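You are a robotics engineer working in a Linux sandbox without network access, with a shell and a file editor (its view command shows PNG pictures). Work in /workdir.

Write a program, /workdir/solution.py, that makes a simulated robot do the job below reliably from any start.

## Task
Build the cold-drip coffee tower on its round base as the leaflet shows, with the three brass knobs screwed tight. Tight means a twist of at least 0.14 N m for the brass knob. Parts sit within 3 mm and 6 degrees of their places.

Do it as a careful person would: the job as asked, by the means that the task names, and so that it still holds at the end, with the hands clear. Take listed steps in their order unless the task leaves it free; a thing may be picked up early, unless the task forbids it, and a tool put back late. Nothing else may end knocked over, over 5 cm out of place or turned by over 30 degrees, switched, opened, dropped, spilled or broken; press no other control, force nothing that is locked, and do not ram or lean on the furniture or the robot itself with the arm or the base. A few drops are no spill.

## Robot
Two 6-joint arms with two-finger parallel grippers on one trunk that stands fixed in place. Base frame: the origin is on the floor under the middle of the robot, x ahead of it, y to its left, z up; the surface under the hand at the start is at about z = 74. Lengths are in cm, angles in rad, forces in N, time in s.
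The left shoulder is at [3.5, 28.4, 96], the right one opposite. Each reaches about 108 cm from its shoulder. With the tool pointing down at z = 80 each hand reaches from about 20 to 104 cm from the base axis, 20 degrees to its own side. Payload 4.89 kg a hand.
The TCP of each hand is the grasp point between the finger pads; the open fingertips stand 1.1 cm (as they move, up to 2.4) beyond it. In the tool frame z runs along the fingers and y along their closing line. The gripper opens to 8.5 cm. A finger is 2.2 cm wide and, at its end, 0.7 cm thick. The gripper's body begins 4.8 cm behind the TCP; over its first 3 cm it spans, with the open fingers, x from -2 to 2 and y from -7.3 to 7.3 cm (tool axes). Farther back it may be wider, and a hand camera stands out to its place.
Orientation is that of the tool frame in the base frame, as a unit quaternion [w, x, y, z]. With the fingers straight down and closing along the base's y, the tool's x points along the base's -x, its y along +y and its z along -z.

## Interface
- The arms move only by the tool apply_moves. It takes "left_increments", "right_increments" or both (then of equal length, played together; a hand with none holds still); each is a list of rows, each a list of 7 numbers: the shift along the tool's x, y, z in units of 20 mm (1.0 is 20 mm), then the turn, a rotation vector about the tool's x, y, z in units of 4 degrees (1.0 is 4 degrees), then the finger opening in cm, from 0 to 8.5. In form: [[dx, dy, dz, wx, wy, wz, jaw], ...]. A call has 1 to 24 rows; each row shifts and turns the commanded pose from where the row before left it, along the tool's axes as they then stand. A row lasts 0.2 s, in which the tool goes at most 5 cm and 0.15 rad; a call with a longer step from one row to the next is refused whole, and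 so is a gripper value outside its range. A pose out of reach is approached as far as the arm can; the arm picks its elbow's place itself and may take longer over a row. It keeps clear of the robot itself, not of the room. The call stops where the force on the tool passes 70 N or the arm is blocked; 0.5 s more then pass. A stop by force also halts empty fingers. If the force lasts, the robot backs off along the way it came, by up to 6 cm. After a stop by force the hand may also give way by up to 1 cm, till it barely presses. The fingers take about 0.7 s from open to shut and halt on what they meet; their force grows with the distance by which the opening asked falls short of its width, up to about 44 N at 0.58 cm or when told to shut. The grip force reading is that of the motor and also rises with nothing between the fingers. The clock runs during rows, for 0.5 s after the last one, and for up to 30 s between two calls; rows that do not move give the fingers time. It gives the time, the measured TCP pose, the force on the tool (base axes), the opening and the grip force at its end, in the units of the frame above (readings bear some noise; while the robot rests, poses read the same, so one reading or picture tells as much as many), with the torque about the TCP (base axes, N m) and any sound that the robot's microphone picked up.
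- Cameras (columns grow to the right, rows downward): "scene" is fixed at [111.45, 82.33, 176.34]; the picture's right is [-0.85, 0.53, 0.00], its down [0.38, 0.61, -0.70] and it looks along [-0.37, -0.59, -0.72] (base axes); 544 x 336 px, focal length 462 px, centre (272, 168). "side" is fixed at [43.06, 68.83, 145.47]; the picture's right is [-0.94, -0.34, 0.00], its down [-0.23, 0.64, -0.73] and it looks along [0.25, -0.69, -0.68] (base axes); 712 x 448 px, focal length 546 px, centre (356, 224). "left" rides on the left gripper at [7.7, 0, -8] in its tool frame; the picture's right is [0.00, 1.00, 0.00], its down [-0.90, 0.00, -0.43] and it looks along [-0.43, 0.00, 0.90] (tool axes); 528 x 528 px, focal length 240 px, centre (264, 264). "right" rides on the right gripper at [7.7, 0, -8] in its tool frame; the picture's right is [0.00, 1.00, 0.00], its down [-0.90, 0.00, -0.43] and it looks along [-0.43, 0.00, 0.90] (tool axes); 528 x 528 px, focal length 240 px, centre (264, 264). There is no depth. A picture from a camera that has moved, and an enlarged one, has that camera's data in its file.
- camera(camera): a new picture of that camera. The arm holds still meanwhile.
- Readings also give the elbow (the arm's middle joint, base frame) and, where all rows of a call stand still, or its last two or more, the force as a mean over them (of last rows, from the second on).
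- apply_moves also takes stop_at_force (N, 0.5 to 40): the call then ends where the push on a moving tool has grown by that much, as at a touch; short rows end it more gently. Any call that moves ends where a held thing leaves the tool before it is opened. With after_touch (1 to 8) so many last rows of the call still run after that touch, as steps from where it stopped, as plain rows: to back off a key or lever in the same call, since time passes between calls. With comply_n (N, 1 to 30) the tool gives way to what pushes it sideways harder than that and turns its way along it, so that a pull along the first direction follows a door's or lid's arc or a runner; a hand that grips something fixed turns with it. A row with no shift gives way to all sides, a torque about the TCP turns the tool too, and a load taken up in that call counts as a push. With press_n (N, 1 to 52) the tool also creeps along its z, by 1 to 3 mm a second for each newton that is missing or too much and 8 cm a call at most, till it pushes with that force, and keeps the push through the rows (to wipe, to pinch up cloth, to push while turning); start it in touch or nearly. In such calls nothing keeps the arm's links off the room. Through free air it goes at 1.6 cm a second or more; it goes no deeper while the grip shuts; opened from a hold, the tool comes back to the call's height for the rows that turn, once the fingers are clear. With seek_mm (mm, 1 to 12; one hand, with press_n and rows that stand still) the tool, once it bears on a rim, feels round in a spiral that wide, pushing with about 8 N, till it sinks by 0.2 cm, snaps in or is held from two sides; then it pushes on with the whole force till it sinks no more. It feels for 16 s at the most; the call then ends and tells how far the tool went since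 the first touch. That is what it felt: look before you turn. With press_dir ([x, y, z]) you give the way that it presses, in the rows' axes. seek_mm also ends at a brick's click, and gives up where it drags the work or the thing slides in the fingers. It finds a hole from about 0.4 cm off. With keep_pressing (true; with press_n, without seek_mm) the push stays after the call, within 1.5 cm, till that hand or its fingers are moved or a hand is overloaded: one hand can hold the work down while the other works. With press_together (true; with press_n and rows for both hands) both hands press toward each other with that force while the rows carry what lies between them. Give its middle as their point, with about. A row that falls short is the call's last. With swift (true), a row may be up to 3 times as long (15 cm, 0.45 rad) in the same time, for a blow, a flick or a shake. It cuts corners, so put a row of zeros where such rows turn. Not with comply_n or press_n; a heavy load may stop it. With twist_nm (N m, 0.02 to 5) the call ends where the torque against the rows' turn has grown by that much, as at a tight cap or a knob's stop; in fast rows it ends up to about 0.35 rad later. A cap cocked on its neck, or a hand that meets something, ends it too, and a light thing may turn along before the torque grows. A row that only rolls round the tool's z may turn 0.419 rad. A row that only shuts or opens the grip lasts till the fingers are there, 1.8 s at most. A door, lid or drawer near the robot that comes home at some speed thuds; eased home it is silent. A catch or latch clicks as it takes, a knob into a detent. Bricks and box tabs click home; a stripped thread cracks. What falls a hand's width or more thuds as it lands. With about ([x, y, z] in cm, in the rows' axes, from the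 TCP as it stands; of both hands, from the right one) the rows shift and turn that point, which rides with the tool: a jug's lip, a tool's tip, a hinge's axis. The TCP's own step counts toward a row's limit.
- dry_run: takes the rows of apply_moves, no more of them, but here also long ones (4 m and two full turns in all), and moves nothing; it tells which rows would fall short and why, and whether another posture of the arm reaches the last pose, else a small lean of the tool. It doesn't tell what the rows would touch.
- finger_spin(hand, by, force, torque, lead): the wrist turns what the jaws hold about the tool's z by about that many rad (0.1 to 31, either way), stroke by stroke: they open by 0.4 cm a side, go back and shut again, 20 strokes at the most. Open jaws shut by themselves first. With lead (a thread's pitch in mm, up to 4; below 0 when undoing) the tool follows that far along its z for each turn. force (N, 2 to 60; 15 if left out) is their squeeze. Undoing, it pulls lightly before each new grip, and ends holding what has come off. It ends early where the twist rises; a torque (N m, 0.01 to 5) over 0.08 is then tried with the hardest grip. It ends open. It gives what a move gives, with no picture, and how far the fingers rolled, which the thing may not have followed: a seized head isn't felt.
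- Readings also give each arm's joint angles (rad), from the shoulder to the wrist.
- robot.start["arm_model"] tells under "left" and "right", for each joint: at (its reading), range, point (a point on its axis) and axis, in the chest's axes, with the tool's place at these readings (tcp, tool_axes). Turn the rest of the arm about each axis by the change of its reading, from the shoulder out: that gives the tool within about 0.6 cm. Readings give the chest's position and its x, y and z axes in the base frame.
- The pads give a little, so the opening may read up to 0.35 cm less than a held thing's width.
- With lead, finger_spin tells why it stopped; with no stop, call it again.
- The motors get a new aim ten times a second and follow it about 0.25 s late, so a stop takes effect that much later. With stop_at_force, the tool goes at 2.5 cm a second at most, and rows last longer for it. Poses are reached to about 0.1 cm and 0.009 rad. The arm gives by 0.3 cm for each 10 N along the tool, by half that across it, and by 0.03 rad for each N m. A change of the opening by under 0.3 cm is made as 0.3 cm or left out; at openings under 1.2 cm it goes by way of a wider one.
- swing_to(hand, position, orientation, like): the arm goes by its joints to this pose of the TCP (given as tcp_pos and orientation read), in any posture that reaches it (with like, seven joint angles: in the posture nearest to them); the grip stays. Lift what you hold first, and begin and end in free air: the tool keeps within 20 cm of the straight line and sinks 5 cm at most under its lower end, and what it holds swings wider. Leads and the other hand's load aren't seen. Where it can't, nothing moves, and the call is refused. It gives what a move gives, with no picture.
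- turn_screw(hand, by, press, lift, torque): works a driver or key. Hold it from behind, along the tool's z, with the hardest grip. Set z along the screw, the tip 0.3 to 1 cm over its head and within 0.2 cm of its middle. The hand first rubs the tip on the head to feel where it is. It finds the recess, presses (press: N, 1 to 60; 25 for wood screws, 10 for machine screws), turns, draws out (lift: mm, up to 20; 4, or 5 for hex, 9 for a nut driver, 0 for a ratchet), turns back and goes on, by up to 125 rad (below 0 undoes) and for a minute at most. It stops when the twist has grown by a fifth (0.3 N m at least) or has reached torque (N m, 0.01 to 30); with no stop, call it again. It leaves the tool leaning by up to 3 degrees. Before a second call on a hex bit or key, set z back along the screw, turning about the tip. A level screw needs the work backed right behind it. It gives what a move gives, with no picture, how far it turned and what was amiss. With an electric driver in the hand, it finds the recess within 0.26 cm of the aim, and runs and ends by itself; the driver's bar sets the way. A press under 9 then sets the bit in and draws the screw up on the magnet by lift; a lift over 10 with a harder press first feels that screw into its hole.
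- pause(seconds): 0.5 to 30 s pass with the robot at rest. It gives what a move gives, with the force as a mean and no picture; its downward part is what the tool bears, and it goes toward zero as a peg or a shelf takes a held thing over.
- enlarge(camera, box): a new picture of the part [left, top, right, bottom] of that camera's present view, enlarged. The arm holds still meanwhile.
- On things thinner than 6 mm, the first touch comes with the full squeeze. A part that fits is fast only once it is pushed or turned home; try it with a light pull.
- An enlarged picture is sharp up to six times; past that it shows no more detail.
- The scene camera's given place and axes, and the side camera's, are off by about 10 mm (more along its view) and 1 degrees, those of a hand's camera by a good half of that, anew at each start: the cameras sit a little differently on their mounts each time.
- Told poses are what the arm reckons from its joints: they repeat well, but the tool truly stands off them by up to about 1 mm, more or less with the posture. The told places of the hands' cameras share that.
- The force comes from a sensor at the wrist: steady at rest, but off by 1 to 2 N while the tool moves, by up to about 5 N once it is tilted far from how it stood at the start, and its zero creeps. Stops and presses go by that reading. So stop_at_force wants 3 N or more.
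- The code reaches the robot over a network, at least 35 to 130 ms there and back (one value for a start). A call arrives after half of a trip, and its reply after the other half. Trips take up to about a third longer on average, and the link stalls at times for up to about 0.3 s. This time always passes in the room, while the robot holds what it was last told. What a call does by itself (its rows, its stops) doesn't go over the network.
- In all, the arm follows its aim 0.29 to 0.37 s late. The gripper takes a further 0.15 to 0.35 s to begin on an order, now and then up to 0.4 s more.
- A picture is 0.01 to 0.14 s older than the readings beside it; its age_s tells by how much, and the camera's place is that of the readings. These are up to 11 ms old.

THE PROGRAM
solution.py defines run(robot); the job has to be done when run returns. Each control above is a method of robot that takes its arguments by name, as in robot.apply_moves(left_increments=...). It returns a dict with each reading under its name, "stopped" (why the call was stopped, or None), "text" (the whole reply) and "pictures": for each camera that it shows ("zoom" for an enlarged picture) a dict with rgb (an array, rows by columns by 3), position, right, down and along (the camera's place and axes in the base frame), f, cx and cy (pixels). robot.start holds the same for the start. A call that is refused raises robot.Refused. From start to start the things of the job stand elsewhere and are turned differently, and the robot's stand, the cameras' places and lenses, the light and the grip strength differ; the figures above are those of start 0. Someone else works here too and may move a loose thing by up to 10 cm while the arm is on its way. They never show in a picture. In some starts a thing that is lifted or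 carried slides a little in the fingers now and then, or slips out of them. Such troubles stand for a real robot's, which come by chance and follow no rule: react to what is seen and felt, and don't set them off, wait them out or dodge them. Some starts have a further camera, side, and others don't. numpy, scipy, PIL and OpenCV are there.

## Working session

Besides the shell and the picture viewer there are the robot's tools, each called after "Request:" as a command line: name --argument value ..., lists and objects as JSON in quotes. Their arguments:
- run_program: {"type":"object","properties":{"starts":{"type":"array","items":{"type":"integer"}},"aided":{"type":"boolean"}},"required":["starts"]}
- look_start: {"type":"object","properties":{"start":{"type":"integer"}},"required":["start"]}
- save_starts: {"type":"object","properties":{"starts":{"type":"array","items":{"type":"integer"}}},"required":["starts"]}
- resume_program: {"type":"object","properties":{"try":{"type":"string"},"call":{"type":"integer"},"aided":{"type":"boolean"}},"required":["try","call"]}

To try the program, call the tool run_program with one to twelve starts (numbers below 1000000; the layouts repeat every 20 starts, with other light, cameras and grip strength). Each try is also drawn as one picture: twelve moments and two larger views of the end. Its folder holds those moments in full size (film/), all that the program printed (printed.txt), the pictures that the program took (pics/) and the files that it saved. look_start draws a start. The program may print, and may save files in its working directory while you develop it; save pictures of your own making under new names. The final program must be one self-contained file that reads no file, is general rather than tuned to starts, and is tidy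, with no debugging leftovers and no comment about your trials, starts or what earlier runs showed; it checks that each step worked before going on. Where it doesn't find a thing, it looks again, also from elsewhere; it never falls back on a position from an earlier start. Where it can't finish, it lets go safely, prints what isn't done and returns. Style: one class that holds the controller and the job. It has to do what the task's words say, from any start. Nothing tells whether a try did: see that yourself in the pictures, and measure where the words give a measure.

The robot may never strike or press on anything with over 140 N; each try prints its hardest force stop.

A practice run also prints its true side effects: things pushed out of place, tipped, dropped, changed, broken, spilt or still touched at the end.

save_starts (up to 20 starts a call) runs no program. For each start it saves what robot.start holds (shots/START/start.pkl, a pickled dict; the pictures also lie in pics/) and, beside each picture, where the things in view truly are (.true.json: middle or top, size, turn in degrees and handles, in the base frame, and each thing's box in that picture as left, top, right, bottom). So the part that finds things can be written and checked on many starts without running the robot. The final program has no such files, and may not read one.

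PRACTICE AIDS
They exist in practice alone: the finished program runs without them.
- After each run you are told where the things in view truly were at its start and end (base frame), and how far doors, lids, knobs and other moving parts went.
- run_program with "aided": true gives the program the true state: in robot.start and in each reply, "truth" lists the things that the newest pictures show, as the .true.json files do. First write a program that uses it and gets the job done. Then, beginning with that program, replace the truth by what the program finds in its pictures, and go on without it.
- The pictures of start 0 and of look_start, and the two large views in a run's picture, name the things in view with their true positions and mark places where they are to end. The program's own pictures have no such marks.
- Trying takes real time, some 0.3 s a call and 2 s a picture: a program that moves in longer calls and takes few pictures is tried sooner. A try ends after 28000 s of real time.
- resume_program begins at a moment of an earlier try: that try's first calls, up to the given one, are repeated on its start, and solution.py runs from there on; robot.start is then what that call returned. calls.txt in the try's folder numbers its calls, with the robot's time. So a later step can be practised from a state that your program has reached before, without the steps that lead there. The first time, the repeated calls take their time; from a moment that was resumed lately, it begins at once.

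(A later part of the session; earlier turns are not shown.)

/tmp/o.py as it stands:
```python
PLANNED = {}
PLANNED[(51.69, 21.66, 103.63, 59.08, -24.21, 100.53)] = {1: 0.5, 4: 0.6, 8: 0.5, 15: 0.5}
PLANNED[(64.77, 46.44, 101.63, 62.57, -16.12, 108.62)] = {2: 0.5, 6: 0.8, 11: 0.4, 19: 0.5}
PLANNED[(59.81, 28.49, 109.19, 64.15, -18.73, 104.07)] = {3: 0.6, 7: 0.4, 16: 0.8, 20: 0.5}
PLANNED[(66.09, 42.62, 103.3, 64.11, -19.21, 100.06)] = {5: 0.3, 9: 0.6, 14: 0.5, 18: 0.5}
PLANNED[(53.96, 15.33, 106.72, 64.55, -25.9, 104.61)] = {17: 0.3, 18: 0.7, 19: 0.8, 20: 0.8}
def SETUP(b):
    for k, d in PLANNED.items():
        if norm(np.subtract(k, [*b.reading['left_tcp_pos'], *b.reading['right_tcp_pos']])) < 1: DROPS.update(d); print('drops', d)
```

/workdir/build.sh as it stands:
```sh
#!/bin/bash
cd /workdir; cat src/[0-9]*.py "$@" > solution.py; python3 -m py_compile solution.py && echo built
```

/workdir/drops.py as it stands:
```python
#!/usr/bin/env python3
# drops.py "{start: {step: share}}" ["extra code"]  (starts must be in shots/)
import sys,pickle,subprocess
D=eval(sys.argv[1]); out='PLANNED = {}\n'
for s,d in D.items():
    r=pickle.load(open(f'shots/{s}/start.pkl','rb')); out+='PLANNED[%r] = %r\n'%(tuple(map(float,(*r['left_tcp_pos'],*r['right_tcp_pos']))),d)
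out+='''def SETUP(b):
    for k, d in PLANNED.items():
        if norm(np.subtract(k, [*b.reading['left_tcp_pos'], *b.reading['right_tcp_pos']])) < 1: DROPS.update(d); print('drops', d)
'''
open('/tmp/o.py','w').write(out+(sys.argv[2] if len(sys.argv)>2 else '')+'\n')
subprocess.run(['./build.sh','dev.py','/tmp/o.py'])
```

```bash
cd /workdir && sed -n 420,850p src/50_builder.py
```

```text
    def check(self, hand, part, step):
        """Looks at a part that stands in the tower, and notes it as built in, as loose, or as missing."""
        views, supports = self.sight(hand, part, step)
        fit_jointly(*views, [(part, LOOSE, pose_of(middle_of(part))), *map(standing, supports)], self.built(part))
        seat = seat_on(self.tower, step)
        error = inverse(seat) @ part.pose
        if part.trust > SURE and norm(error[:2, 3]) < step.play and abs(error[2, 3]) < 0.28 and lean_of(error) < 0.07:
            if part.name != "valve stem":
                yaw = yaw_of(seat) + wrap(yaw_of(error), 2 * np.pi / max(symmetry(part.form), 1))
                part.pose = upright(part.pose[:3, 3], yaw)
            self.tower[step.number] = part
        elif part.trust > SURE:
            self.loose.append(part)

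    def inspect(self):
        """Checks each part that stands free on the highest floor of the tower."""
        floor = max(number for number, part in self.tower.items() if part.form.sockets)
        for step in STEPS[floor + 1:]:
            if step.number in self.tower and step.name != "knob":
                for hand in HANDS:
                    self.watch(hand, self.tower[floor].pose[2, 3] + 10)
                part = self.tower.pop(step.number)
                if named(self.built(), step.support):
                    self.check("right", part, step)
                else:
                    self.loose.append(part)

    # ------------------------------------------------------------ planning

    def plan(self, part, goals, rise, things, grip_sets, margin=0.25):
        """Chooses a hand, a grip and one of goals for a part, which comes from rise above that; None if none will do."""
        goals, width, best = np.array(goals), HOLDS[part.name].width, Record(grade=-np.inf)
        for grips, hand in product(grip_sets, HANDS):
            if best.grade > 15.7 - grips.costs.min():
                break
            watcher = arm_balls(OTHER[hand], self.watch_pose(OTHER[hand], goals[0, 2, 3]), WIDE_OPEN)
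            around, tools = (without(things, part), watcher), part.pose @ grips.grips
            picks = grades(hand, tools, hover_height(part, tools), (width, grips.opening), *around, margin)
            picks -= 2 * grips.costs
            for failed in self.failed_grips:
                picks -= 8 * (norm(norm(tools - failed)[:, :3]) < 1.5)
            good = 0
            for index in np.argsort(-picks)[:min(np.isfinite(picks).sum(), 40)]:
                ends = goals @ grips.grips[index]
                hover = hover_height(part_at(part.name, goals[0]), ends[0])
                places = grades(hand, ends, rise if hover < 7 else hover, (width, width + 1.0), *around, 0.15)
                places += 2.5 * np.abs(ends[:, :3, int(part.name != "knob")] @ radial(WATCH_YAW[OTHER[hand]]))
                grade = (picks[index] + places.max()) / 2
                if grade > best.grade:
                    best = Record(grade=grade, hand=hand, part=part, grip=grips.grips[index],
                                  opening=grips.opening, goal=goals[places.argmax()])
                good += np.isfinite(grade)
                if good == (6 if symmetry(part.form) else 1):
                    break
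        return best if np.isfinite(best.grade) else None

    def plan_step(self, part, step, margin=0.25):
        """The plan for a part as that of a step, with things as they will stand by then."""
        tower, tops = built_up(self.tower, step), top_grips(part.name)
        things = [*tower.values(), *named(self.loose, *(later.name for later in STEPS[step.number:])), *self.rack]
        goals = ways_round(part.form, seat_on(tower, step))
        if has_fallen(part):
            choices = [slant_grips(part.name)] * (in_rack(part.name) + (part.name == "long post"))
        else:
            choices = (tops[:1], tops[1:2]) if part.name == "knob" else (tops,)
        for grip_sets in choices:
            plan = self.plan(part, goals, carry_height(step), things, grip_sets, margin)
            if plan:
                return plan
            if has_fallen(part) and part.name in EITHER_WAY_UP:
                part.pose = end_for_end(part)
        return None

    def free_spots(self, part):
        """Places on the bare table, well away from everything, where a part could be put; the best first."""
        grid, radius = self.whole_table(), max(part.form.radius, has_fallen(part) * part.form.height / 2)
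        score = 1 - 30 * ring_mean(self.clutter, 0, radius + 1.5) - 2 * ring_mean(self.clutter, 0, 14)
        score -= 0.006 * norm((grid - middle_of(part))[..., :2]) + (np.abs(grid[..., 1] - self.middle) > 50)
        for thing in self.things():
            apart = norm((grid - middle_of(thing))[..., :2]) - spread_of(thing) - radius
            score -= (apart < 2.5) + 0.02 * np.maximum(8 - apart, 0)
        return [place + TABLE * Z for place in peaks(score, grid, 16, 6.0)]

    def goals_for(self, part):
        """Sets of poses in which to put a part on the table: upright and at hand for its step, if a grip allows
        that; or leaning so that it drops upright; or lying so that the next grip can right it; or as it is."""
        name, form, spots = part.name, part.form, self.free_spots(part)

        def uprights(places):
            return [upright(place + 0.3 * Z, yaw) for place, yaw in product(places, socket_angles(18))]

        def can_be_righted(pose):
            if in_rack(name):
                return self.plan_step(part_at(name, pose), named(self.steps_left(), name)[0], 0.7)
            return self.plan(part_at(name, pose), uprights(spots), 3.0, self.things(), slant_grips(name), 0.7)

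        def lying(lean, suits=lambda pose: True):
            poses = (resting(form, turn(Z * yaw) @ turn(Y * lean), spot) for spot in spots[:6] for yaw in socket_angles(12))
            return [way for pose in poses if suits(pose) for way in ways_round(form, pose)]

        if not in_rack(name):
            handy = (spot for spot in spots if self.plan_step(part_at(name, upright(spot)), last_step_for(name), 1.0))
            while few := list(islice(handy, 3)):
                yield uprights(few)
            if lean_of(part.pose) > 2.2:
                yield lying(1.3)
        if has_fallen(part):
            yield lying(np.pi / 2, can_be_righted)
            yield lying(np.pi if lean_of(part.pose) > 2.2 else np.pi / 2)

    def plan_drag(self, part):
        """Chooses a hand, the pose that puts its fingertips on a lying part, and a clear way to draw that."""
        others, best = without(self.things(), part), Record(grade=-np.inf)
        top, bodies = middle_of(part) + HOLDS[part.name].width / 2 * Z, np.vstack([body_of(thing) for thing in others])
        tools = np.array([pose_of(top, tool_axes(yaw, tilt)) @ pose_of((-1.1 * np.sign(tilt), 0, -tip_length(0)))
                          for yaw, tilt in product(socket_angles(18), np.arange(-3, 4) / 4)])
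        for shift in 10 * radial(bearing(part.pose[:3, 2]) + socket_angles(12 if part.form.squares else 2)):
            end = part_at(part.name, shifted(part.pose, shift))
            if any(overlaps(part_at(part.name, shifted(part.pose, share * shift)), others) for share in np.arange(0.2, 1.1, 0.2)):
                continue
            room = min(cdist(body_of(end)[:, :2], bodies[:, :2]).min(), 6.0)
            room -= 20 * self.clutter[norm((self.whole_table() - middle_of(end))[..., :2]) < spread_of(end)].mean()
            for hand in HANDS:
                watcher = arm_balls(OTHER[hand], self.watch_pose(OTHER[hand], TABLE), WIDE_OPEN)
                marks = room + np.min([grades(hand, pose_of(share * shift) @ tools, 3.0, (0.0, 0.0), others, watcher, 0.25)
                                       for share in np.linspace(0, 1, 4)], 0)
                if marks.max() > best.grade:
                    best = Record(grade=marks.max(), hand=hand, tool=tools[marks.argmax()], shift=shift)
        return best if np.isfinite(best.grade) else None

    def relocate(self, part):
        """Moves a loose part to a free place, and rights it as far as it can; tells whether it found a way."""
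        for goals in () if self.on_stud(part) else self.goals_for(part):
            plan = goals and self.plan(part, goals, 3.0, self.things(), top_grips(part.name) + slant_grips(part.name))
            if plan:
                self.watch(OTHER[plan.hand], TABLE)
                self.pick(plan)
                self.lift(plan.hand)
                self.set_down(plan.hand, plan.goal)
                return True
        return self.drag(part)

    def make_room(self):
        """Moves aside each part that lies on the tower, or that the tower would put out of reach, before its turn."""
        for part in sorted(self.loose, key=lambda part: -part.pose[2, 3]):
            near = norm((part.pose - self.tower[0].pose)[:2, 3]) < part.form.radius + 22
            if part.name != self.steps_left()[0].name and (
                    self.over_tower(middle_of(part))
                    or near and not in_rack(part.name) and not self.plan_step(part, last_step_for(part.name), 0.7)):
                self.relocate(part)

    # ------------------------------------------------------------ handling

    def on_stud(self, part):
        """Whether a part is a knob that has taken a thread, so that it must not be pulled."""
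        tips = [carry(post.pose, (post.form.height - 0.6) * Z) for post in named(self.built(), "short post")]
        return part.name == "knob" and any(norm(part.pose[:3, 3] - tip) < 0.7 for tip in tips)

    def pick(self, plan):
        """Takes hold of a loose part."""
        hand, part = plan.hand, plan.part
        hover = hover_height(part, part.pose @ plan.grip)
        self.travel(hand, drawn_back(part.pose @ plan.grip, hover), plan.opening)
        there = self.refit(hand, part)
        if there:
            self.move(hand, drawn_back(part.pose @ plan.grip, hover))
        self.loose = without(self.loose, part)
        if not there:
            raise RuntimeError(f"the {part.name} is not where it was")
        if self.feel(hand, part.pose @ plan.grip, 0.5, 6.0) and self.refit(hand, part):
            self.feel(hand, part.pose @ plan.grip, 0.3, 6.0)
        if norm((part.pose @ plan.grip - self.tool(hand))[:3, 3]) < 0.25 and part.trust > SURE:
            part.in_tool, part.origin = inverse(plan.grip), part.pose
            self.set_jaw(hand, 0.0)
            if abs(self.gap(hand) - HOLDS[part.name].width) < 0.4:
                self.held[hand] = part
                return
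        self.failed_grips.append(part.pose @ plan.grip)
        raise RuntimeError(f"the fingers did not get hold of the {part.name}")

    def lift(self, hand):
        """Lifts the held part clear of the table, the rack or the tower."""
        part = self.held[hand]
        part.pose, step = self.tool(hand) @ part.in_tool, last_step_for(part.name)
        if self.over_tower(middle_of(part)) and not has_fallen(part):
            seat = seat_on(built_up(self.tower, step), step)
            self.rise(hand, np.clip(carry_height(step) + (seat - part.pose)[2, 3], 0.5, carry_height(step)))
        else:
            self.rise(hand, 4.0)

    def let_go(self, hand, part):
        self.held[hand] = None
        self.set_jaw(hand, HOLDS[part.name].width + 1.0)
        self.rise(hand, hover_height(part, self.aim[hand]))

    def set_down(self, hand, goal):
        """Puts the held part on the table or in the rack, and sees how it ends up."""
        part = self.held[hand]
        racked = in_rack(part.name) and lean_of(goal) < 0.1
        self.travel(hand, shifted(goal @ inverse(part.in_tool), 3.5 * Z))
        for offset in AROUND[1:]:
            self.steer(hand, shifted(goal, offset + 3.0 * Z))
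            self.feel_down(hand, 3.8, 0.2, 4.0)
            if not racked or (self.tool(hand) @ part.in_tool - goal)[2, 3] < 0.6:
                break
        part.pose, self.wary = goal, False
        self.loose.append(part)
        self.let_go(hand, part)
        if not (racked and self.refit(hand, part)):
            self.rise(hand, 10.0)
            self.find_again(part)

    def drag(self, part):
        """Draws a lying part into the open under the shut fingertips; tells whether it found a way."""
        plan = has_fallen(part) and self.plan_drag(part)
        if not plan:
            return False
        hand = plan.hand
        self.watch(OTHER[hand], TABLE)
        self.travel(hand, shifted(plan.tool, 2.0 * Z), 0.0)
        self.feel_down(hand, 3.0, 0.2, 4.0)
        self.press(hand, 5.0, between(hand, self.aim[hand], shifted(self.aim[hand], plan.shift), 0.5))
        self.rise(hand, 12.0)
        part.pose = shifted(part.pose, plan.shift)
        self.find_again(part)
        return True

    def over(self, hand, step, height):
        """The pose upright over its seat, or over the top of its guide, that is nearest to the held part's."""
        part, goal = self.held[hand], shifted(seat_on(self.tower, step), height * Z)
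        for guide in named(self.built(), step.guide) if height > step.catches[0] else ():
            goal[:2, 3] = carry(guide.pose, guide.form.height * Z)[:2]
        off = yaw_of(inverse(goal) @ self.tool(hand) @ part.in_tool)
        return goal @ upright(0 * Z, off - wrap(off, 2 * np.pi / symmetry(part.form)) if symmetry(part.form) else off)

    def over_seat(self, hand, step):
        return (self.tool(hand) @ self.held[hand].in_tool - seat_on(self.tower, step))[2, 3]

    def align(self, hand, step, height, widely):
        """Brings the held part upright over its seat, by sight."""
        for _ in range(4):
            self.measure(hand, step, widely)
            goal = self.over(hand, step, height)
            error, widely = inverse(self.held[hand].pose) @ goal, False
            if norm(error[:3, 3]) < 0.4 and norm(turn_vector(error)) < 0.02:
                return
            self.move(hand, goal @ inverse(self.held[hand].in_tool))

    def enter(self, hand, step, level):
        """Eases the held part past a level at which it can catch; if it does, tries round about."""
        for count, offset in enumerate(AROUND):
            if count == 0 or count % 7 == 1:
                self.align(hand, step, level + 0.7, widely=count > 0 or level == step.catches[0])
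            self.steer(hand, shifted(self.over(hand, step, level + 0.3), offset))
            if self.feel_down(hand, 0.9, 0.06, 5.0):
                return
            if step.name == "knob" and self.over_seat(hand, step) > step.home:
                self.measure(hand, step, widely=True)
            if self.over_seat(hand, step) < step.home:
                return
            self.rise(hand, 0.5)
        raise RuntimeError(f"the {step.name} would not enter its seat")

    def insert(self, hand, step, goal):
        """Brings the held part over its seat, lowers it in, and pushes it home if it sticks."""
        self.lift(hand)
        self.travel(hand, shifted(goal @ inverse(self.held[hand].in_tool), carry_height(step) * Z))
        for level in step.catches:
            if self.over_seat(hand, step) > level + 0.9 and level != step.catches[0]:
                self.feel_down(hand, self.over_seat(hand, step) - level - 0.7, 0.3, 5.0)
            self.enter(hand, step, level)
        if self.over_seat(hand, step) > step.home - 0.1:
            self.feel_down(hand, self.over_seat(hand, step) + 0.4, 0.15, 5.0)
        for force, height in ((12.0, step.home - 0.1), (25.0, step.home)):
            if self.over_seat(hand, step) > height:
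                self.press(hand, force)
        if self.over_seat(hand, step) > step.home:
            self.measure(hand, step, widely=True)
        if self.over_seat(hand, step) > step.home:
            raise RuntimeError(f"the {step.name} would not go home")

    def screw(self, hand, step, grip):
        """Runs the held knob down its stud in long strokes of the wrist, then tightens it."""
        seat, height = seat_on(self.tower, step)[:3, 3], self.over_seat(hand, step)
        self.held[hand], first = None, steering(hand, self.aim[hand])[5]
        yaws = heading(hand, seat) + np.linspace(2.6, -2.6, 14 if grip[2, 2] < -0.9999 else 38)
        spin = steering(hand, grip)[5]
        stroke = [upright(seat, yaw - spin) @ grip for yaw in yaws]
        stroke = [pose for pose in stroke if spare_reach(hand, shifted(pose, height * Z))[0] > 0.6]
        sweep = (len(stroke) - 1) * (yaws[0] - yaws[1])
        start = inverse(pose_of(seat)) @ self.aim[hand]
        poses = [upright(seat - 0.08 * Z, -angle) @ start for angle in np.arange(0, min(2.5, sweep / 2, first - yaws[-1]), 0.14)]
        self.jaw[hand] = HOLDS["knob"].width - 0.2
        self.play(hand, [self.aim[hand]] * 2 + poses, twist_nm=0.1)
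        for _ in range(int(70 / sweep)):
            level = [shifted(pose, height * Z) for pose in stroke]
            self.jaw[hand] = HOLDS["knob"].width + 1.0
            here = np.argmin([norm(turn_vector(inverse(pose) @ self.aim[hand])) for pose in level])
            self.play(hand, [self.aim[hand], *between(hand, self.aim[hand], level[here], 1.0), *level[:here][::-1]])
            height = max(height - THREAD_PITCH * sweep / (2 * np.pi), -0.05)
            self.jaw[hand] = HOLDS["knob"].width - 0.2
            if not self.play(hand, [level[0]] * 2 + [shifted(pose, height * Z) for pose in stroke], twist_nm=0.1):
                break
            if self.gap(hand) < HOLDS["knob"].width - 0.12:
                raise RuntimeError("the knob came off its stud")
        self.set_jaw(hand, HOLDS["knob"].width + 1.0)
        self.move(hand, shifted(stroke[len(stroke) // 2], height * Z))
        for _ in range(3):
            self.reading = self.robot.finger_spin(hand=hand, by=12.0, force=15.0, torque=TIGHT, lead=10 * THREAD_PITCH)
            self.aim[hand] = self.tool(hand)
            if "torque" in (self.reading["stopped"] or ""):
                return
        raise RuntimeError("the knob would not get tight")

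    def see_posts(self, plan, step):
        """Looks at the posts that are to carry a shelf, from where the hand will hold it."""
        posts = named(self.built(), step.support)
        self.travel(plan.hand, shifted(plan.goal @ plan.grip, carry_height(step) * Z), WIDE_OPEN)
        view = self.look_at(plan.hand, posts, 0.8)
        for post in posts:
            pose, trust = fit([view], post.form, post.pose, STANDING, (0.3, 0.2, 0.15, 0.1),
                              screens=without(self.built(), post))
            post.pose = pose if trust > SURE else post.pose

    def build_in(self, plan, step):
        """Takes a step's part to its place in the tower, and checks that it sits there."""
        hand, part = plan.hand, plan.part
        self.watch(OTHER[hand], plan.goal[2, 3])
        if part.form.sockets:
            self.see_posts(plan, step)
        self.pick(plan)
        try:
            if not self.on_stud(part):
                self.insert(hand, step, plan.goal)
        except RuntimeError:
            if not self.held[hand]:
                raise
            self.wary = True
            self.lift(hand)
            self.find_tower()
            self.watch(OTHER[hand], plan.goal[2, 3])
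            self.insert(hand, step, shifted(plan.goal, (seat_on(self.tower, step) - plan.goal)[:3, 3]))
        part.pose = self.over(hand, step, 0.0)
        if step.name == "knob":
            self.screw(hand, step, plan.grip)
        self.let_go(hand, part)
        self.check(hand, part, step)
        if step.number not in self.tower:
            raise RuntimeError(f"the {part.name} does not sit in its place")
        self.wary = False

    def advance(self, step):
        """Builds a step's part in; if no hand can, moves it, or what is next to it, to a better place."""
        parts = named(self.loose, step.name)
        if not parts:
            raise RuntimeError(f"the {step.name} was not found")
        if SHAPES[step.name].sockets:
            self.inspect()
            if self.steps_left()[0] is not step:
                raise RuntimeError(f"the {self.steps_left()[0].name} has left its place")
        astray = [part for part in parts if has_fallen(part) or self.over_tower(middle_of(part))]
        for group in (astray, without(parts, *astray)):
            plans = [plan for part in group if (plan := self.plan_step(part, step))]
            if plans:
                return self.build_in(max(plans, key=lambda plan: plan.grade), step)
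            if any(self.relocate(part) for part in group):
                return None
        others = sorted(without(self.loose, *parts), key=lambda other: cdist(body_of(other), body_of(parts[0])).min())
        if not any(self.relocate(other) for other in others[:2]):
            raise RuntimeError(f"neither hand can take the {step.name} to its place")

    # ------------------------------------------------------------ the whole

    def free_hands(self):
        """Puts what a hand holds back where it came from, and lifts the hands clear."""
        for hand, part in self.held.items():
            if part:
                self.wary = True
                self.lift(hand)
                self.set_down(hand, part.origin)
            elif self.jaw[hand] < WIDE_OPEN:
                if self.jaw[hand] < self.gap(hand) - 0.1 or self.gap(hand) < 1:
                    self.set_jaw(hand, max(self.gap(hand) + 1.0, 3.0))
                self.rise(hand, 5.0)

    def take_stock(self):
        """Frees the hands, looks the tower over, and finds what has gone astray."""
        self.free_hands()
        self.find_tower()
        self.inspect()
        self.find_parts(None, self.search)
        name = self.steps_left()[0].name
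        if not named(self.loose, name):
            raise LookupError(f"the {name} is nowhere to be seen")
        self.make_room()

    def build(self):
        views, attempts, troubled = self.find_base(), [0] * len(STEPS), False
        while self.steps_left():
            step = self.steps_left()[0]
            attempts[step.number] += 1
            if attempts[step.number] > ATTEMPTS:
                raise RuntimeError(f"the {step.name} could not be built in")
            try:
                if troubled:
                    self.take_stock()
                elif not self.loose:
                    self.find_parts(views, self.read_layout)
                    self.make_room()
                troubled = False
                self.advance(self.steps_left()[0])
            except RuntimeError as trouble:
                troubled = True
                print(f"Looking again: {trouble}.")

    def run(self):
        for stage in (self.build, self.free_hands, self.rest):
            try:
                stage()
            except (RuntimeError, LookupError, self.robot.Refused) as trouble:
                print(f"Stopped: {trouble}.")
        names = [step.name for step in self.steps_left()]
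        print(f"Not built in: {', '.join(names)}." if names else "The tower is built and its knobs are tight.")


def run(robot):
    TowerBuilder(robot).run()
```

```bash
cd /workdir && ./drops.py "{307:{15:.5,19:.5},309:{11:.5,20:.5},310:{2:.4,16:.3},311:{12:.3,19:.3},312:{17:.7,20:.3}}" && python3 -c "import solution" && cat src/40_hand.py
```

```text
built


# ---------------------------------------------------------------- the arms

DOWN = np.diag([-1.0, 1.0, -1.0])   # the tool's axes with the fingers down and the camera toward the robot
SIDE = {"left": 1, "right": -1}
ARM_FOOT = {hand: np.array([6.0, 42.0 * SIDE[hand], 96.0]) for hand in HANDS}
UPPER_ARM, FOREARM, WRIST_OFFSET, WRIST_LINK, HAND_LENGTH = 42.5, 39.2, 13.3, 10.0, 24.2
WIDE_OPEN = 8.5


def tip_length(gap):
    """How far the fingertips stand beyond the TCP at an opening."""
    return np.sqrt(5.75 ** 2 - (gap / 2 - 0.55) ** 2) - 3.3


def tool_axes(yaw, tilt):
    """The tool turned about the vertical, with its fingers tilted forward about their closing line."""
    return turn(Z * yaw) @ turn(-Y * tilt) @ DOWN


def heading(hand, place):
    return bearing(place - ARM_FOOT[hand])


def steering(hand, pose):
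    """A tool pose as place, lean and yaw, with the yaw counted so that the wrist never passes its stop."""
    axes, ahead = pose[:3, :3] @ DOWN, heading(hand, pose[:3, 3])
    yaw = ahead + wrap(2 * np.arctan2(*Rotation.from_matrix(axes).as_quat()[2:]) - ahead)
    return np.array([*pose[:3, 3], *turn_vector(turn(-Z * yaw) @ axes)[:2], yaw])


def between(hand, start, end, step, eased=False):
    """The poses on the straight way from start to end, at most a step apart."""
    first, change = steering(hand, start), steering(hand, end) - steering(hand, start)
    steps = max(norm(change[:3]) / step, (norm(change[3:5]) + abs(change[5])) / 0.14, 1e-3)
    shares = np.linspace(0, 1, int(np.ceil(steps * (1.5 if eased else 1.0))) + 1)
    if eased:
        shares = shares ** 2 * (3 - 2 * shares)
    return [pose_of(v[:3], turn(Z * v[5]) @ turn([v[3], v[4], 0]) @ DOWN) for v in first + shares[:, None] * change]


def detours(hand, ends):
    """Stops for a way between two poses: ever higher over them, then ever more aside and leaning as well."""
    lowest, chance = min(end[2, 3] for end in ends), np.random.default_rng(0)
    for stray, level in product(np.linspace(0, 1, 12), lowest + np.arange(0, 45, 3)):
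        stops = []
        for end in ends:
            outward, (pull, aside, lean) = radial(heading(hand, end[:3, 3])), stray * chance.random(3)
            across = np.cross(outward, Z)
            shift = max(level - end[2, 3], 0) * Z - 12 * pull * outward + 24 * (aside - stray / 2) * across
            stops += [pose_of(end[:3, 3] + shift, turn(0.5 * lean * across) @ end[:3, :3])] if shift.any() else []
        yield stops


def rows_through(poses, jaw):
    steps = [inverse(before) @ after for before, after in zip(poses, poses[1:])]
    return [[*(step[:3, 3] / 2).tolist(), *(np.degrees(turn_vector(step)) / 4).tolist(), jaw] for step in steps]


def arm_joints(hand, poses):
    """The joints from the wrist to the elbow for each tool pose, and the reach that the arm has to spare."""
    offset = SIDE[hand] * WRIST_OFFSET
    wrist = poses[:, :3, 3] - HAND_LENGTH * poses[:, :3, 2] - ARM_FOOT[hand]
    across = radial(bearing(wrist.T) + np.arcsin(np.clip(offset / norm(wrist[:, :2]), -1, 1)) + np.pi / 2)
    link = wrist - WRIST_LINK * unit(np.cross(poses[:, :3, 2], across))
    end = link + offset * across
    span = norm(end)[:, None]
    along = (UPPER_ARM ** 2 - FOREARM ** 2 + span ** 2) / (2 * span)
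    elbow = along * unit(end) + np.sqrt(np.maximum(UPPER_ARM ** 2 - along ** 2, 0)) * np.cross(unit(end), across)
    return ARM_FOOT[hand] + np.stack([wrist, link, end, elbow], 1), UPPER_ARM + FOREARM - span[:, 0]


def spare_reach(hand, poses):
    return arm_joints(hand, np.reshape(poses, (-1, 4, 4)))[1]


def hand_balls(gap):
    """Balls (x, y, z, radius) that fill the gripper and its camera, in the tool's frame."""
    tip, knuckle = tip_length(gap), 4.3 + gap / WIDE_OPEN
    half = [(x, gap / 2 + 0.65, tip - z, 0.65) for x in (-0.45, 0.45) for z in (0.65, 1.6, 2.6, 3.6)]
    half += [(x, gap / 2 + 0.35, tip - 0.3, 0.3) for x in (-0.8, 0.8)]
    half += [(0, gap / 2 + 1.4, tip - 5.0, 1.6), (0, knuckle, -6.3, 2.0), (0, knuckle, -8.5, 2.0), (0, 1.5, -6.9, 2.1)]
    middle = [(8.15, 0, -9.4, 2.5), (4.8, 0, -11, 2.0), (-4.1, 0, -9.7, 2.2)]
    middle += [(0, 0, -z, 4.2) for z in (11, 15, 19.5, 24, 27)]
    return np.vstack([half, np.multiply(half, (1, -1, 1, 1)), middle])


def arm_balls(hand, poses, gap, load=()):
    """The middles (poses x balls x 3) and radii of balls that fill an arm; load holds points in the tool's frame."""
    poses = np.reshape(poses, (-1, 4, 4))
    balls = np.vstack([hand_balls(gap), *([*point, 0.2] for point in load)])
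    middles = [balls[:, :3] @ poses[:, :3, :3].transpose(0, 2, 1) + poses[:, None, :3, 3]]
    joints = arm_joints(hand, poses)[0]
    for index, shares in enumerate(((0.5, 1.0, 1.3), (0.4, 0.8, 1.15), np.linspace(0.1, 1, 8))):
        middles.append(joints[:, index, None] + np.array(shares)[:, None] * np.diff(joints, axis=1)[:, index, None])
    middles = np.hstack(middles)
    return middles, np.append(balls[:, 3], np.full(middles.shape[1] - len(balls), 4.8))


def clearance(middles, radii, things, other_arm):
    """For each pose of an arm, the least gap between its balls and things, the table or the other arm."""
    gaps = np.where(radii > 1, middles[..., 2] - TABLE, np.inf)
    for thing in things:
        near = norm(middles - thing.pose[:3, 3]) < thing.form.radius + thing.form.height + 10
        gaps[near] = np.minimum(gaps[near], -depth_in(thing.form, carry(inverse(thing.pose), middles[near])))
    large = other_arm[1] > 1
    apart = cdist(middles.reshape(-1, 3), other_arm[0][0, large]) - other_arm[1][large] - 3.0
    return (np.minimum(gaps, apart.min(1).reshape(gaps.shape)) - radii).min(1)


# ---------------------------------------------------------------- the leaflet

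def hold(width, floor, depth, side=0.0):
    """A grip from above: how wide the part is there, how low on it a fingertip may reach, how far the tips
    reach past the middle of the grip, and how far that middle lies from the part's axis."""
    return Record(width=width, floor=floor, depth=depth, side=side)


SHELF_HOLD = hold(5.87, 0.2, 0.6, side=5.01)    # one finger in the middle hole and one on the rim
HOLDS = {
    "coaster": hold(5.8, 0.42, 0.35), "carafe": hold(5.7, 4.6, 1.3), "funnel": hold(5.6, 0.95, 0.4),
    "long post": hold(2.0, 10.7, 1.5), "middle shelf": SHELF_HOLD, "brew cylinder": hold(4.55, 5.8, 1.3),
    "basket": hold(5.0, 4.8, 1.3), "shower disk": hold(5.0, 0.87, 0.36), "short post": hold(2.0, 8.0, 1.3),
    "top shelf": SHELF_HOLD, "knob": hold(2.06, 0.3, 0.5), "flask": hold(5.75, 7.3, 1.3),
    "valve stem": hold(1.2, 10.9, 1.1), "flask lid": hold(5.7, 0.92, 0.45),
}


def step_of(name, support, seat, catches, socket=None, home=0.25, guide=None, play=0.45):
    """A part goes with its foot at the height seat over its support's. On its way down it can catch at the
    heights catches over that seat, first on its guide if it has one. It is in when it is below the height home
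    and no further aside than play."""
    return Record(name=name, support=support, seat=seat, catches=catches, socket=socket, home=home, guide=guide,
                  play=play)


STEPS = [Record(number=number, **vars(step)) for number, step in enumerate([
    step_of("base", None, 0.0, []),
    step_of("coaster", "base", 2.0, [0.4]),
    step_of("carafe", "base", 3.2, [0.1], play=0.2),
    step_of("funnel", "carafe", 6.5, [0.8]),
    *(step_of("long post", "base", 1.3, [1.1], angle) for angle in socket_angles(3)),
    step_of("middle shelf", "long post", 13.6, [1.1]),
    step_of("brew cylinder", "middle shelf", -2.17, [3.55]),
    step_of("basket", "brew cylinder", 3.0, [5.5]),
    step_of("shower disk", "basket", 5.97, [0.75]),
    *(step_of("short post", "middle shelf", 0.3, [1.1], angle + np.pi / 3) for angle in socket_angles(3)),
    step_of("top shelf", "short post", 10.6, [2.5, 1.0]),
    *(step_of("knob", "top shelf", 1.4, [1.05], angle, home=0.85) for angle in socket_angles(3)),
    step_of("flask", "top shelf", -0.75, [2.15]),
    step_of("valve stem", "flask", 0.4, [9.6, 3.5]),
    step_of("flask lid", "flask", 9.2, [4.4, 0.8], guide="valve stem"),
])]


def last_step_for(name):
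    return [step for step in STEPS if step.name == name][-1]


def carry_height(step):
    """How far over its seat a part is brought in from the side."""
    return step.catches[0] + 2.0


def in_rack(name):
    return any(name == kind for kind, _ in RACK)


def named(things, *names):
    return [thing for thing in things if thing.name in names]


def symmetry(form):
    """How many ways round a part fits its place; 0 for any way."""
    return form.sockets or 4 * bool(form.squares)


def ways_round(form, pose):
    return [pose @ upright(0 * Z, angle) for angle in socket_angles(symmetry(form) or 18)]


def seat_on(tower, step):
    """The pose in which a step's part is to end; tower holds the parts that are in place, by step number."""
    supports = [tower[number].pose for number in sorted(tower) if tower[number].name == step.support]
    if len(supports) > 1:
        return through(SOCKET_RADIUS * radial(socket_angles(3)), [carry(pose, step.seat * Z) for pose in supports])
    if step.socket is None:
        return supports[0] @ pose_of(step.seat * Z)
    return supports[0] @ upright(step.seat * Z + SOCKET_RADIUS * radial(step.socket), step.socket)


def built_up(tower, step):
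    """A tower as it will stand when a step's turn comes."""
    tower = dict(tower)
    for earlier in STEPS[1:step.number]:
        tower.setdefault(earlier.number, part_at(earlier.name, seat_on(tower, earlier)))
    return tower


# ---------------------------------------------------------------- grips

TILTS = np.radians([0, 8, 16, -16, 24, 32, -32, 40])


def grip_pose(name, middle, tilt, depth):
    """The tool's pose in a part's frame when the fingertips reach a depth past a point of it."""
    return pose_of(middle, tool_axes(0, tilt)) @ pose_of((depth - tip_length(HOLDS[name].width)) * Z)


def grip_set(name, grips, costs, slack):
    """Grips repeated all round a part, what each costs, and the opening with which the fingers come to it."""
    spins = np.array([upright(0 * Z, spin) for spin in socket_angles(4 if SHAPES[name].squares else 18)])
    return Record(grips=(spins[:, None] @ np.array(grips)).reshape(-1, 4, 4), costs=np.tile(costs, len(spins)),
                  opening=min(HOLDS[name].width + slack, WIDE_OPEN))


@cache
def top_grips(name):
    """The usual grips on the top of a part, one set for each tilt."""
    grip, sets = HOLDS[name], []
    for tilt in TILTS:
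        z = grip.floor + grip.depth * np.cos(tilt) + 1.1 * np.sin(abs(tilt))
        grips = [grip_pose(name, side * Y + z * Z, tilt, grip.depth) for side in sorted({grip.side, -grip.side})]
        sets.append(grip_set(name, grips, [10 * abs(tilt)] * len(grips), 1.6 if grip.side else 2.2))
    return sets


@cache
def slant_grips(name):
    """Grips from any side and anywhere along a part, for one that has fallen; one set for each tilt."""
    form, width, sets = SHAPES[name], HOLDS[name].width, []
    bands = [piece[1:] for piece in (*form.rounds, *form.squares) if abs(2 * piece[0] - width) < 0.2]
    tip, balls = tip_length(width), hand_balls(width)
    for (low, high), tilt in product(bands, np.radians(np.arange(-150, 151, 7.5))):
        beyond, grips, costs = 0.7 if high - low < 3 else -1.0, [], []
        for z, depth in product(np.linspace(low - beyond, high + beyond, 7), np.arange(-0.5, 1.4, 0.2)):
            grip = grip_pose(name, z * Z, tilt, depth)
            band, body = (carry(inverse(grip), p) for p in (np.arange(low, high, 0.1)[:, None] * Z, form.body))
            covered = np.clip(np.minimum(1.1 - np.abs(band[:, 0]), tip - band[:, 2]), 0, 0.5).sum() / 5
            in_palm = (np.abs(body[:, 0]) < 2.4) & (body[:, 2] < tip - 5.2)
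            if covered > 0.2 and not in_palm.any() and max(depth_in(form, carry(grip, balls[:, :3])) + balls[:, 3]) < 0.25:
                grips.append(grip)
                costs.append(7 + 1.5 / min(covered, 1.5) + 0.1 * abs(z - (low + 3 * high) / 4))
        sets += [grip_set(name, grips, costs, 1.2)] if grips else []
    return sets


def hover_height(part, tools):
    """How far over tool poses that grip a part the fingertips are clear of it."""
    tips = tools[..., 2, 3] + tip_length(HOLDS[part.name].width) * tools[..., 2, 2] - 1.1 * np.abs(tools[..., 2, 0])
    return body_of(part)[:, 2].max() + 2.0 - tips


def drawn_back(poses, distance):
    """Tool poses moved as straight up as the fingers can slide along what is between them."""
    poses = np.array(poses)
    poses[..., :3, 3] += np.expand_dims(distance, -1) * unit(Z - poses[..., :3, 1] * poses[..., 2:3, 1])
    return poses


def grades(hand, poses, rise, gaps, things, other_arm, margin):
    """How good tool poses are, reached from rise above them; minus infinity where they will not do.

    gaps holds the fingers' openings, shut and open. The first of things is the base: far from it, where walls
    and the leaflet may stand, the hand may hardly lean outward.
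    """
    lean, roll = np.arccos(np.clip(-poses[:, 2, 2], -1, 1)), np.abs(poses[:, 2, 1])
    ahead = bearing((poses[:, :3, 3] - ARM_FOOT[hand]).T)
    yaw = np.arctan2(-poses[:, 1, 0] - poses[:, 0, 1], poses[:, 1, 1] - poses[:, 0, 0])
    twist = np.abs(wrap(yaw - ahead) + 0.3 * ahead)
    balls, handle = hand_balls(gaps[0]), -27 * poses[:, :3, 2]
    heights = poses[:, 2, :3] @ balls[:, :3].T + poses[:, 2, 3:] - balls[:, 3] - TABLE
    x, y, z = (poses[:, :3, 3] + handle - things[0].pose[:3, 3]).T
    outward = (x > 18) & (handle[:, 0] > 8) & (z < 32) | (np.abs(y) > 45) & (handle[:, 1] * np.sign(y) > 8)
    fine = (lean < 1.15) & (roll < 0.6) & (twist < 2.0) & (heights.min(1) > 0.12) & ~outward
    grade = 12 - twist - 2 * roll - 4 * np.maximum(lean - 0.7, 0) - np.maximum(2.5 - heights[:, balls[:, 3] > 1.7], 0).max(1)
    if fine.any():
        ends = [drawn_back(poses, share * rise)[fine] for share in (0, 0.5, 1)]
        room = np.min([clearance(*arm_balls(hand, end, gaps[1]), things, other_arm) for end in ends], 0)
        reach = np.min([spare_reach(hand, end) for end in ends], 0)
        grade[fine] += 1.5 * np.minimum(room, 1.8) + 0.4 * np.minimum(reach, 4)
        fine[fine] = (room >= margin) & (reach >= 1.0)
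    return np.where(fine, grade, -np.inf)
```

Request:
run_program --starts '[307,308,309,310,311,312]'

```text
start 307: the program ran to its end; ended at 565 s after 340 calls; force stops 0; side effects: dt mid is still touched; picture: runs/024_start307/film.png
truly, at the start (base frame, cm): tower base middle [74.4, 3.6, 75.2], turned -96.0 degrees; long post middle [63.8, 31.2, 83.2], turned -99.0 degrees; long post middle [62.8, 25.3, 83.2], turned -99.0 degrees; long post middle [61.9, 19.4, 83.2], turned -99.0 degrees; short post middle [57.9, 32.2, 82.4], turned -99.0 degrees; short post middle [56.9, 26.3, 82.4], turned -99.0 degrees; short post middle [55.9, 20.4, 82.4], turned -99.0 degrees; middle shelf middle [87.5, 27.0, 76.3], turned -44.0 degrees; top shelf middle [80.7, -36.8, 75.6], turned 152.0 degrees; cork coaster middle [94.4, 19.1, 74.6], turned 152.0 degrees; drip carafe middle [54.0, -22.8, 77.6], turned -168.0 degrees; funnel lid middle [56.7, -12.0, 74.9], turned 66.0 degrees; brew cylinder middle [56.8, -2.8, 78.3], turned -24.0 degrees; coffee basket middle [55.8, -32.0, 77.3], turned 14.0 degrees; shower disk middle [63.2, -40.5, 74.8], turned 48.0 degrees; water flask middle [64.0, -23.2, 79.0], turned -8.0 degrees
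truly, at the end (base frame, cm): tower base middle [74.4, 3.6, 75.2], turned -96.0 degrees; long post middle [80.6, 3.0, 82.6], turned -96.0 degrees; long post middle [71.9, 9.3, 82.6], turned -156.0 degrees; long post middle [70.8, -1.4, 82.7], turned -126.0 degrees; short post middle [57.9, 32.2, 82.4], turned -99.0 degrees; short post middle [56.9, 26.3, 82.4], turned -99.0 degrees; short post middle [55.9, 20.4, 82.4], turned -99.0 degrees; middle shelf middle [74.4, 3.9, 90.7], turned -40.0 degrees; top shelf middle [80.7, -36.8, 75.6], turned 152.0 degrees; cork coaster middle [74.5, 3.6, 76.6], turned 166.0 degrees; drip carafe middle [74.5, 3.5, 80.8], turned -173.0 degrees; funnel lid middle [74.5, 3.5, 84.7], turned 120.0 degrees; brew cylinder middle [56.8, -2.8, 78.3], turned -24.0 degrees; coffee basket middle [55.8, -32.0, 77.3], turned 14.0 degrees; shower disk middle [63.2, -40.5, 74.8], turned 48.0 degrees; water flask middle [64.0, -23.2, 79.0], turned -8.0 degrees
ended: too many catches

start 308: the program ran to its end; ended at 1850 s after 891 calls; force stops 0; side effects: none; picture: runs/024_start308/film.png
truly, at the start (base frame, cm): tower base middle [76.6, -5.2, 75.2], turned -94.0 degrees; long post middle [70.9, 31.8, 83.2], turned -72.0 degrees; long post middle [72.8, 26.1, 83.2], turned -72.0 degrees; long post middle [74.6, 20.4, 83.2], turned -72.0 degrees; short post middle [65.2, 29.9, 82.4], turned -72.0 degrees; short post middle [67.1, 24.2, 82.4], turned -72.0 degrees; short post middle [68.9, 18.5, 82.4], turned -72.0 degrees; middle shelf middle [90.8, 15.6, 76.1], turned 48.0 degrees; top shelf middle [78.5, -34.2, 76.1], turned -63.0 degrees; cork coaster middle [88.3, 10.2, 74.6], turned -175.0 degrees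; drip carafe middle [63.1, -18.6, 77.6], turned -102.0 degrees; funnel lid middle [51.9, -37.4, 74.9], turned 133.0 degrees; brew cylinder middle [61.8, -26.6, 78.3], turned -14.0 degrees; coffee basket middle [53.6, -17.2, 77.3], turned -165.0 degrees; shower disk middle [59.5, -51.4, 74.8], turned 139.0 degrees; water flask middle [60.7, -37.6, 79.0], turned 179.0 degrees
truly, at the end (base frame, cm): tower base middle [76.6, -5.2, 75.2], turned -94.0 degrees; long post middle [82.7, -5.6, 82.6], turned -94.0 degrees; long post middle [73.1, -10.3, 82.6], turned -34.0 degrees; long post middle [73.9, 0.4, 82.6], turned -64.0 degrees; short post middle [80.1, -0.1, 95.7], turned -125.0 degrees; short post middle [79.3, -10.8, 95.7], turned -68.0 degrees; short post middle [70.4, -4.7, 95.7], turned -8.0 degrees; middle shelf middle [76.6, -5.2, 89.6], turned 26.0 degrees; top shelf middle [76.6, -5.2, 100.5], turned -34.0 degrees; cork coaster middle [76.6, -5.2, 76.6], turned -179.0 degrees; drip carafe middle [76.7, -5.2, 80.8], turned -126.0 degrees; funnel lid middle [76.6, -5.2, 84.7], turned 109.0 degrees; brew cylinder middle [76.6, -5.2, 91.0], turned -19.0 degrees; coffee basket middle [76.6, -5.1, 93.1], turned -169.0 degrees; water flask middle [76.6, -5.3, 104.0], turned -165.0 degrees; valve stem middle [76.6, -5.3, 105.9], turned -84.0 degrees

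start 309: the program ran to its end; ended at 1759 s after 706 calls; force stops 0; side effects: none; picture: runs/024_start309/film.png
truly, at the start (base frame, cm): tower base middle [68.4, 7.6, 75.2], turned -92.0 degrees; long post middle [63.3, 37.6, 83.2], turned -93.0 degrees; long post middle [62.9, 31.6, 83.2], turned -93.0 degrees; long post middle [62.6, 25.6, 83.2], turned -93.0 degrees; short post middle [57.3, 38.0, 82.4], turned -93.0 degrees; short post middle [56.9, 32.0, 82.4], turned -93.0 degrees; short post middle [56.6, 26.0, 82.4], turned -93.0 degrees; middle shelf middle [76.6, 43.4, 74.7], turned -91.0 degrees; top shelf middle [85.7, -20.9, 76.3], turned 81.0 degrees; cork coaster middle [87.2, -6.9, 74.6], turned 0.0 degrees; drip carafe middle [67.8, -8.1, 77.6], turned -83.0 degrees; funnel lid middle [53.6, -15.0, 74.9], turned -127.0 degrees; brew cylinder middle [57.6, -45.4, 78.3], turned 9.0 degrees; coffee basket middle [66.1, -40.1, 77.3], turned -18.0 degrees; shower disk middle [51.1, -26.3, 74.8], turned 172.0 degrees; water flask middle [59.4, -25.9, 79.0], turned -28.0 degrees
truly, at the end (base frame, cm): tower base middle [68.4, 7.6, 75.2], turned -92.0 degrees; long post middle [74.6, 7.3, 82.6], turned -92.0 degrees; long post middle [65.0, 2.3, 82.6], turned -123.0 degrees; long post middle [65.6, 13.0, 82.6], turned -63.0 degrees; short post middle [62.2, 7.9, 95.7], turned -93.0 degrees; short post middle [71.8, 12.8, 95.7], turned -33.0 degrees; short post middle [67.4, 17.9, 76.9], turned -165.0 degrees; middle shelf middle [68.4, 7.6, 89.6], turned -93.0 degrees; top shelf middle [85.7, -20.9, 76.3], turned 81.0 degrees; cork coaster middle [68.4, 7.6, 76.6], turned -23.0 degrees; drip carafe middle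 [68.4, 7.6, 80.8], turned -85.0 degrees; funnel lid middle [68.4, 7.6, 84.7], turned -129.0 degrees; brew cylinder middle [68.4, 7.6, 91.0], turned 31.0 degrees; coffee basket middle [68.4, 7.6, 93.1], turned -2.0 degrees; shower disk middle [68.4, 7.7, 96.6], turned -131.0 degrees; water flask middle [59.4, -25.9, 79.0], turned -28.0 degrees

start 310: the program ran to its end; ended at 1440 s after 763 calls; force stops 0; side effects: none; picture: runs/024_start310/film.png
truly, at the start (base frame, cm): tower base middle [61.1, -7.7, 75.2], turned -80.0 degrees; long post middle [56.2, 23.8, 83.2], turned -99.0 degrees; long post middle [55.3, 17.9, 83.2], turned -99.0 degrees; long post middle [54.4, 11.9, 83.2], turned -99.0 degrees; short post middle [50.3, 24.7, 82.4], turned -99.0 degrees; short post middle [49.4, 18.8, 82.4], turned -99.0 degrees; short post middle [48.5, 12.8, 82.4], turned -99.0 degrees; middle shelf middle [74.7, 13.6, 75.9], turned -168.0 degrees; top shelf middle [80.3, -27.1, 76.3], turned -72.0 degrees; cork coaster middle [82.7, -7.4, 74.6], turned -153.0 degrees; drip carafe middle [57.6, -25.4, 77.6], turned -81.0 degrees; funnel lid middle [48.9, -24.0, 74.9], turned 99.0 degrees; brew cylinder middle [66.7, -33.7, 78.3], turned -82.0 degrees; coffee basket middle [74.6, -44.0, 77.3], turned 110.0 degrees; shower disk middle [49.9, -43.5, 74.8], turned -155.0 degrees; water flask middle [61.6, -62.9, 79.0], turned 36.0 degrees
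truly, at the end (base frame, cm): tower base middle [61.1, -7.7, 75.2], turned -80.0 degrees; long post middle [58.9, -13.5, 82.6], turned -112.0 degrees; long post middle [57.1, -2.9, 82.6], turned -50.0 degrees; long post middle [67.2, -6.6, 82.6], turned 10.0 degrees; short post middle [65.0, -12.4, 95.7], turned -55.0 degrees; short post middle [55.0, -8.7, 95.7], turned 6.0 degrees; short post middle [63.2, -1.9, 95.7], turned -24.0 degrees; middle shelf middle [61.1, -7.7, 89.6], turned 160.0 degrees; top shelf middle [61.1, -7.7, 100.5], turned -20.0 degrees; cork coaster middle [61.1, -7.7, 76.6], turned -163.0 degrees; drip carafe middle [61.1, -7.6, 80.8], turned -124.0 degrees; funnel lid middle [61.1, -7.6, 84.7], turned 109.0 degrees; brew cylinder middle [61.1, -7.6, 91.0], turned -53.0 degrees; coffee basket middle [61.1, -7.5, 93.1], turned 141.0 degrees; shower disk middle [61.1, -7.4, 96.6], turned -125.0 degrees; water flask middle [61.1, -7.7, 104.0], turned 86.0 degrees

start 311: the program ran to its end; ended at 1879 s after 803 calls; force stops 0; side effects: dt valve on the floor; picture: runs/024_start311/film.png
truly, at the start (base frame, cm): tower base middle [68.8, -0.2, 75.2], turned 94.0 degrees; long post middle [53.9, 27.6, 83.2], turned -83.0 degrees; long post middle [54.6, 21.6, 83.2], turned -83.0 degrees; long post middle [55.3, 15.6, 83.2], turned -83.0 degrees; short post middle [48.0, 26.9, 82.4], turned -83.0 degrees; short post middle [48.7, 20.9, 82.4], turned -83.0 degrees; short post middle [49.4, 14.9, 82.4], turned -83.0 degrees; middle shelf middle [76.2, 30.5, 76.0], turned -90.0 degrees; top shelf middle [87.0, -27.9, 75.9], turned 163.0 degrees; cork coaster middle [85.9, 17.3, 74.6], turned 109.0 degrees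; drip carafe middle [71.2, -13.9, 77.6], turned -175.0 degrees; funnel lid middle [51.0, -20.4, 74.9], turned 166.0 degrees; brew cylinder middle [72.7, -51.8, 78.3], turned -71.0 degrees; coffee basket middle [55.3, -10.2, 77.3], turned -43.0 degrees; shower disk middle [63.4, -45.3, 74.8], turned 51.0 degrees; water flask middle [61.7, -30.2, 79.0], turned 79.0 degrees
truly, at the end (base frame, cm): tower base middle [68.8, -0.2, 75.2], turned 94.0 degrees; long post middle [72.2, -5.4, 82.6], turned -147.0 degrees; long post middle [62.6, -0.6, 82.6], turned 3.0 degrees; long post middle [71.6, 5.3, 82.6], turned -26.0 degrees; short post middle [75.0, 0.2, 95.7], turned -1.0 degrees; short post middle [66.0, -5.7, 95.7], turned -31.0 degrees; short post middle [65.4, 5.0, 95.7], turned -61.0 degrees; middle shelf middle [68.8, -0.2, 89.6], turned -87.0 degrees; top shelf middle [68.8, -0.2, 100.5], turned 153.0 degrees; cork coaster middle [68.8, -0.2, 76.6], turned 113.0 degrees; drip carafe middle [68.8, -0.2, 80.8], turned -171.0 degrees; funnel lid middle [68.8, -0.2, 84.7], turned 170.0 degrees; brew cylinder middle [68.8, -0.2, 91.0], turned -47.0 degrees; coffee basket middle [68.7, -0.2, 93.1], turned -18.0 degrees; shower disk middle [68.7, -0.2, 96.6], turned 75.0 degrees; water flask middle [68.8, -0.2, 104.0], turned 102.0 degrees
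ended: last

start 312: the program ran to its end; ended at 1750 s after 798 calls; force stops 0; side effects: dt knob2 on the floor; picture: runs/024_start312/film.png
truly, at the start (base frame, cm): tower base middle [68.5, -3.8, 75.2], turned -93.0 degrees; long post middle [59.8, 31.3, 83.2], turned -98.0 degrees; long post middle [59.0, 25.3, 83.2], turned -98.0 degrees; long post middle [58.2, 19.4, 83.2], turned -98.0 degrees; short post middle [53.9, 32.1, 82.4], turned -98.0 degrees; short post middle [53.1, 26.1, 82.4], turned -98.0 degrees; short post middle [52.2, 20.2, 82.4], turned -98.0 degrees; middle shelf middle [81.7, 16.1, 76.1], turned -2.0 degrees; top shelf middle [73.5, -28.3, 76.3], turned -31.0 degrees; cork coaster middle [85.5, -2.3, 74.6], turned -16.0 degrees; drip carafe middle [84.8, -11.6, 77.6], turned 168.0 degrees; funnel lid middle [50.7, -14.8, 74.9], turned 91.0 degrees; brew cylinder middle [56.4, -25.2, 78.3], turned 171.0 degrees; coffee basket middle [60.7, -43.1, 77.3], turned 35.0 degrees; shower disk middle [52.5, -35.0, 74.8], turned -101.0 degrees; water flask middle [69.2, -47.3, 79.0], turned -22.0 degrees
truly, at the end (base frame, cm): tower base middle [68.5, -3.8, 75.2], turned -93.0 degrees; long post middle [74.7, -4.1, 82.7], turned -94.0 degrees; long post middle [65.1, -9.0, 82.7], turned -124.0 degrees; long post middle [65.7, 1.7, 82.6], turned -64.0 degrees; short post middle [71.3, -9.4, 95.8], turned -154.0 degrees; short post middle [62.3, -3.4, 95.8], turned -8.0 degrees; short post middle [71.9, 1.4, 95.7], turned -37.0 degrees; middle shelf middle [68.5, -3.8, 89.6], turned -33.0 degrees; top shelf middle [68.5, -3.8, 100.5], turned -33.0 degrees; cork coaster middle [68.5, -3.8, 76.6], turned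 -39.0 degrees; drip carafe middle [68.5, -3.8, 80.8], turned 166.0 degrees; funnel lid middle [68.5, -3.8, 84.7], turned 108.0 degrees; brew cylinder middle [68.5, -3.7, 91.0], turned 167.0 degrees; coffee basket middle [68.5, -3.7, 93.2], turned 50.0 degrees; shower disk middle [68.5, -3.8, 96.6], turned -85.0 degrees; water flask middle [86.8, -47.3, 79.0], turned -13.0 degrees
```

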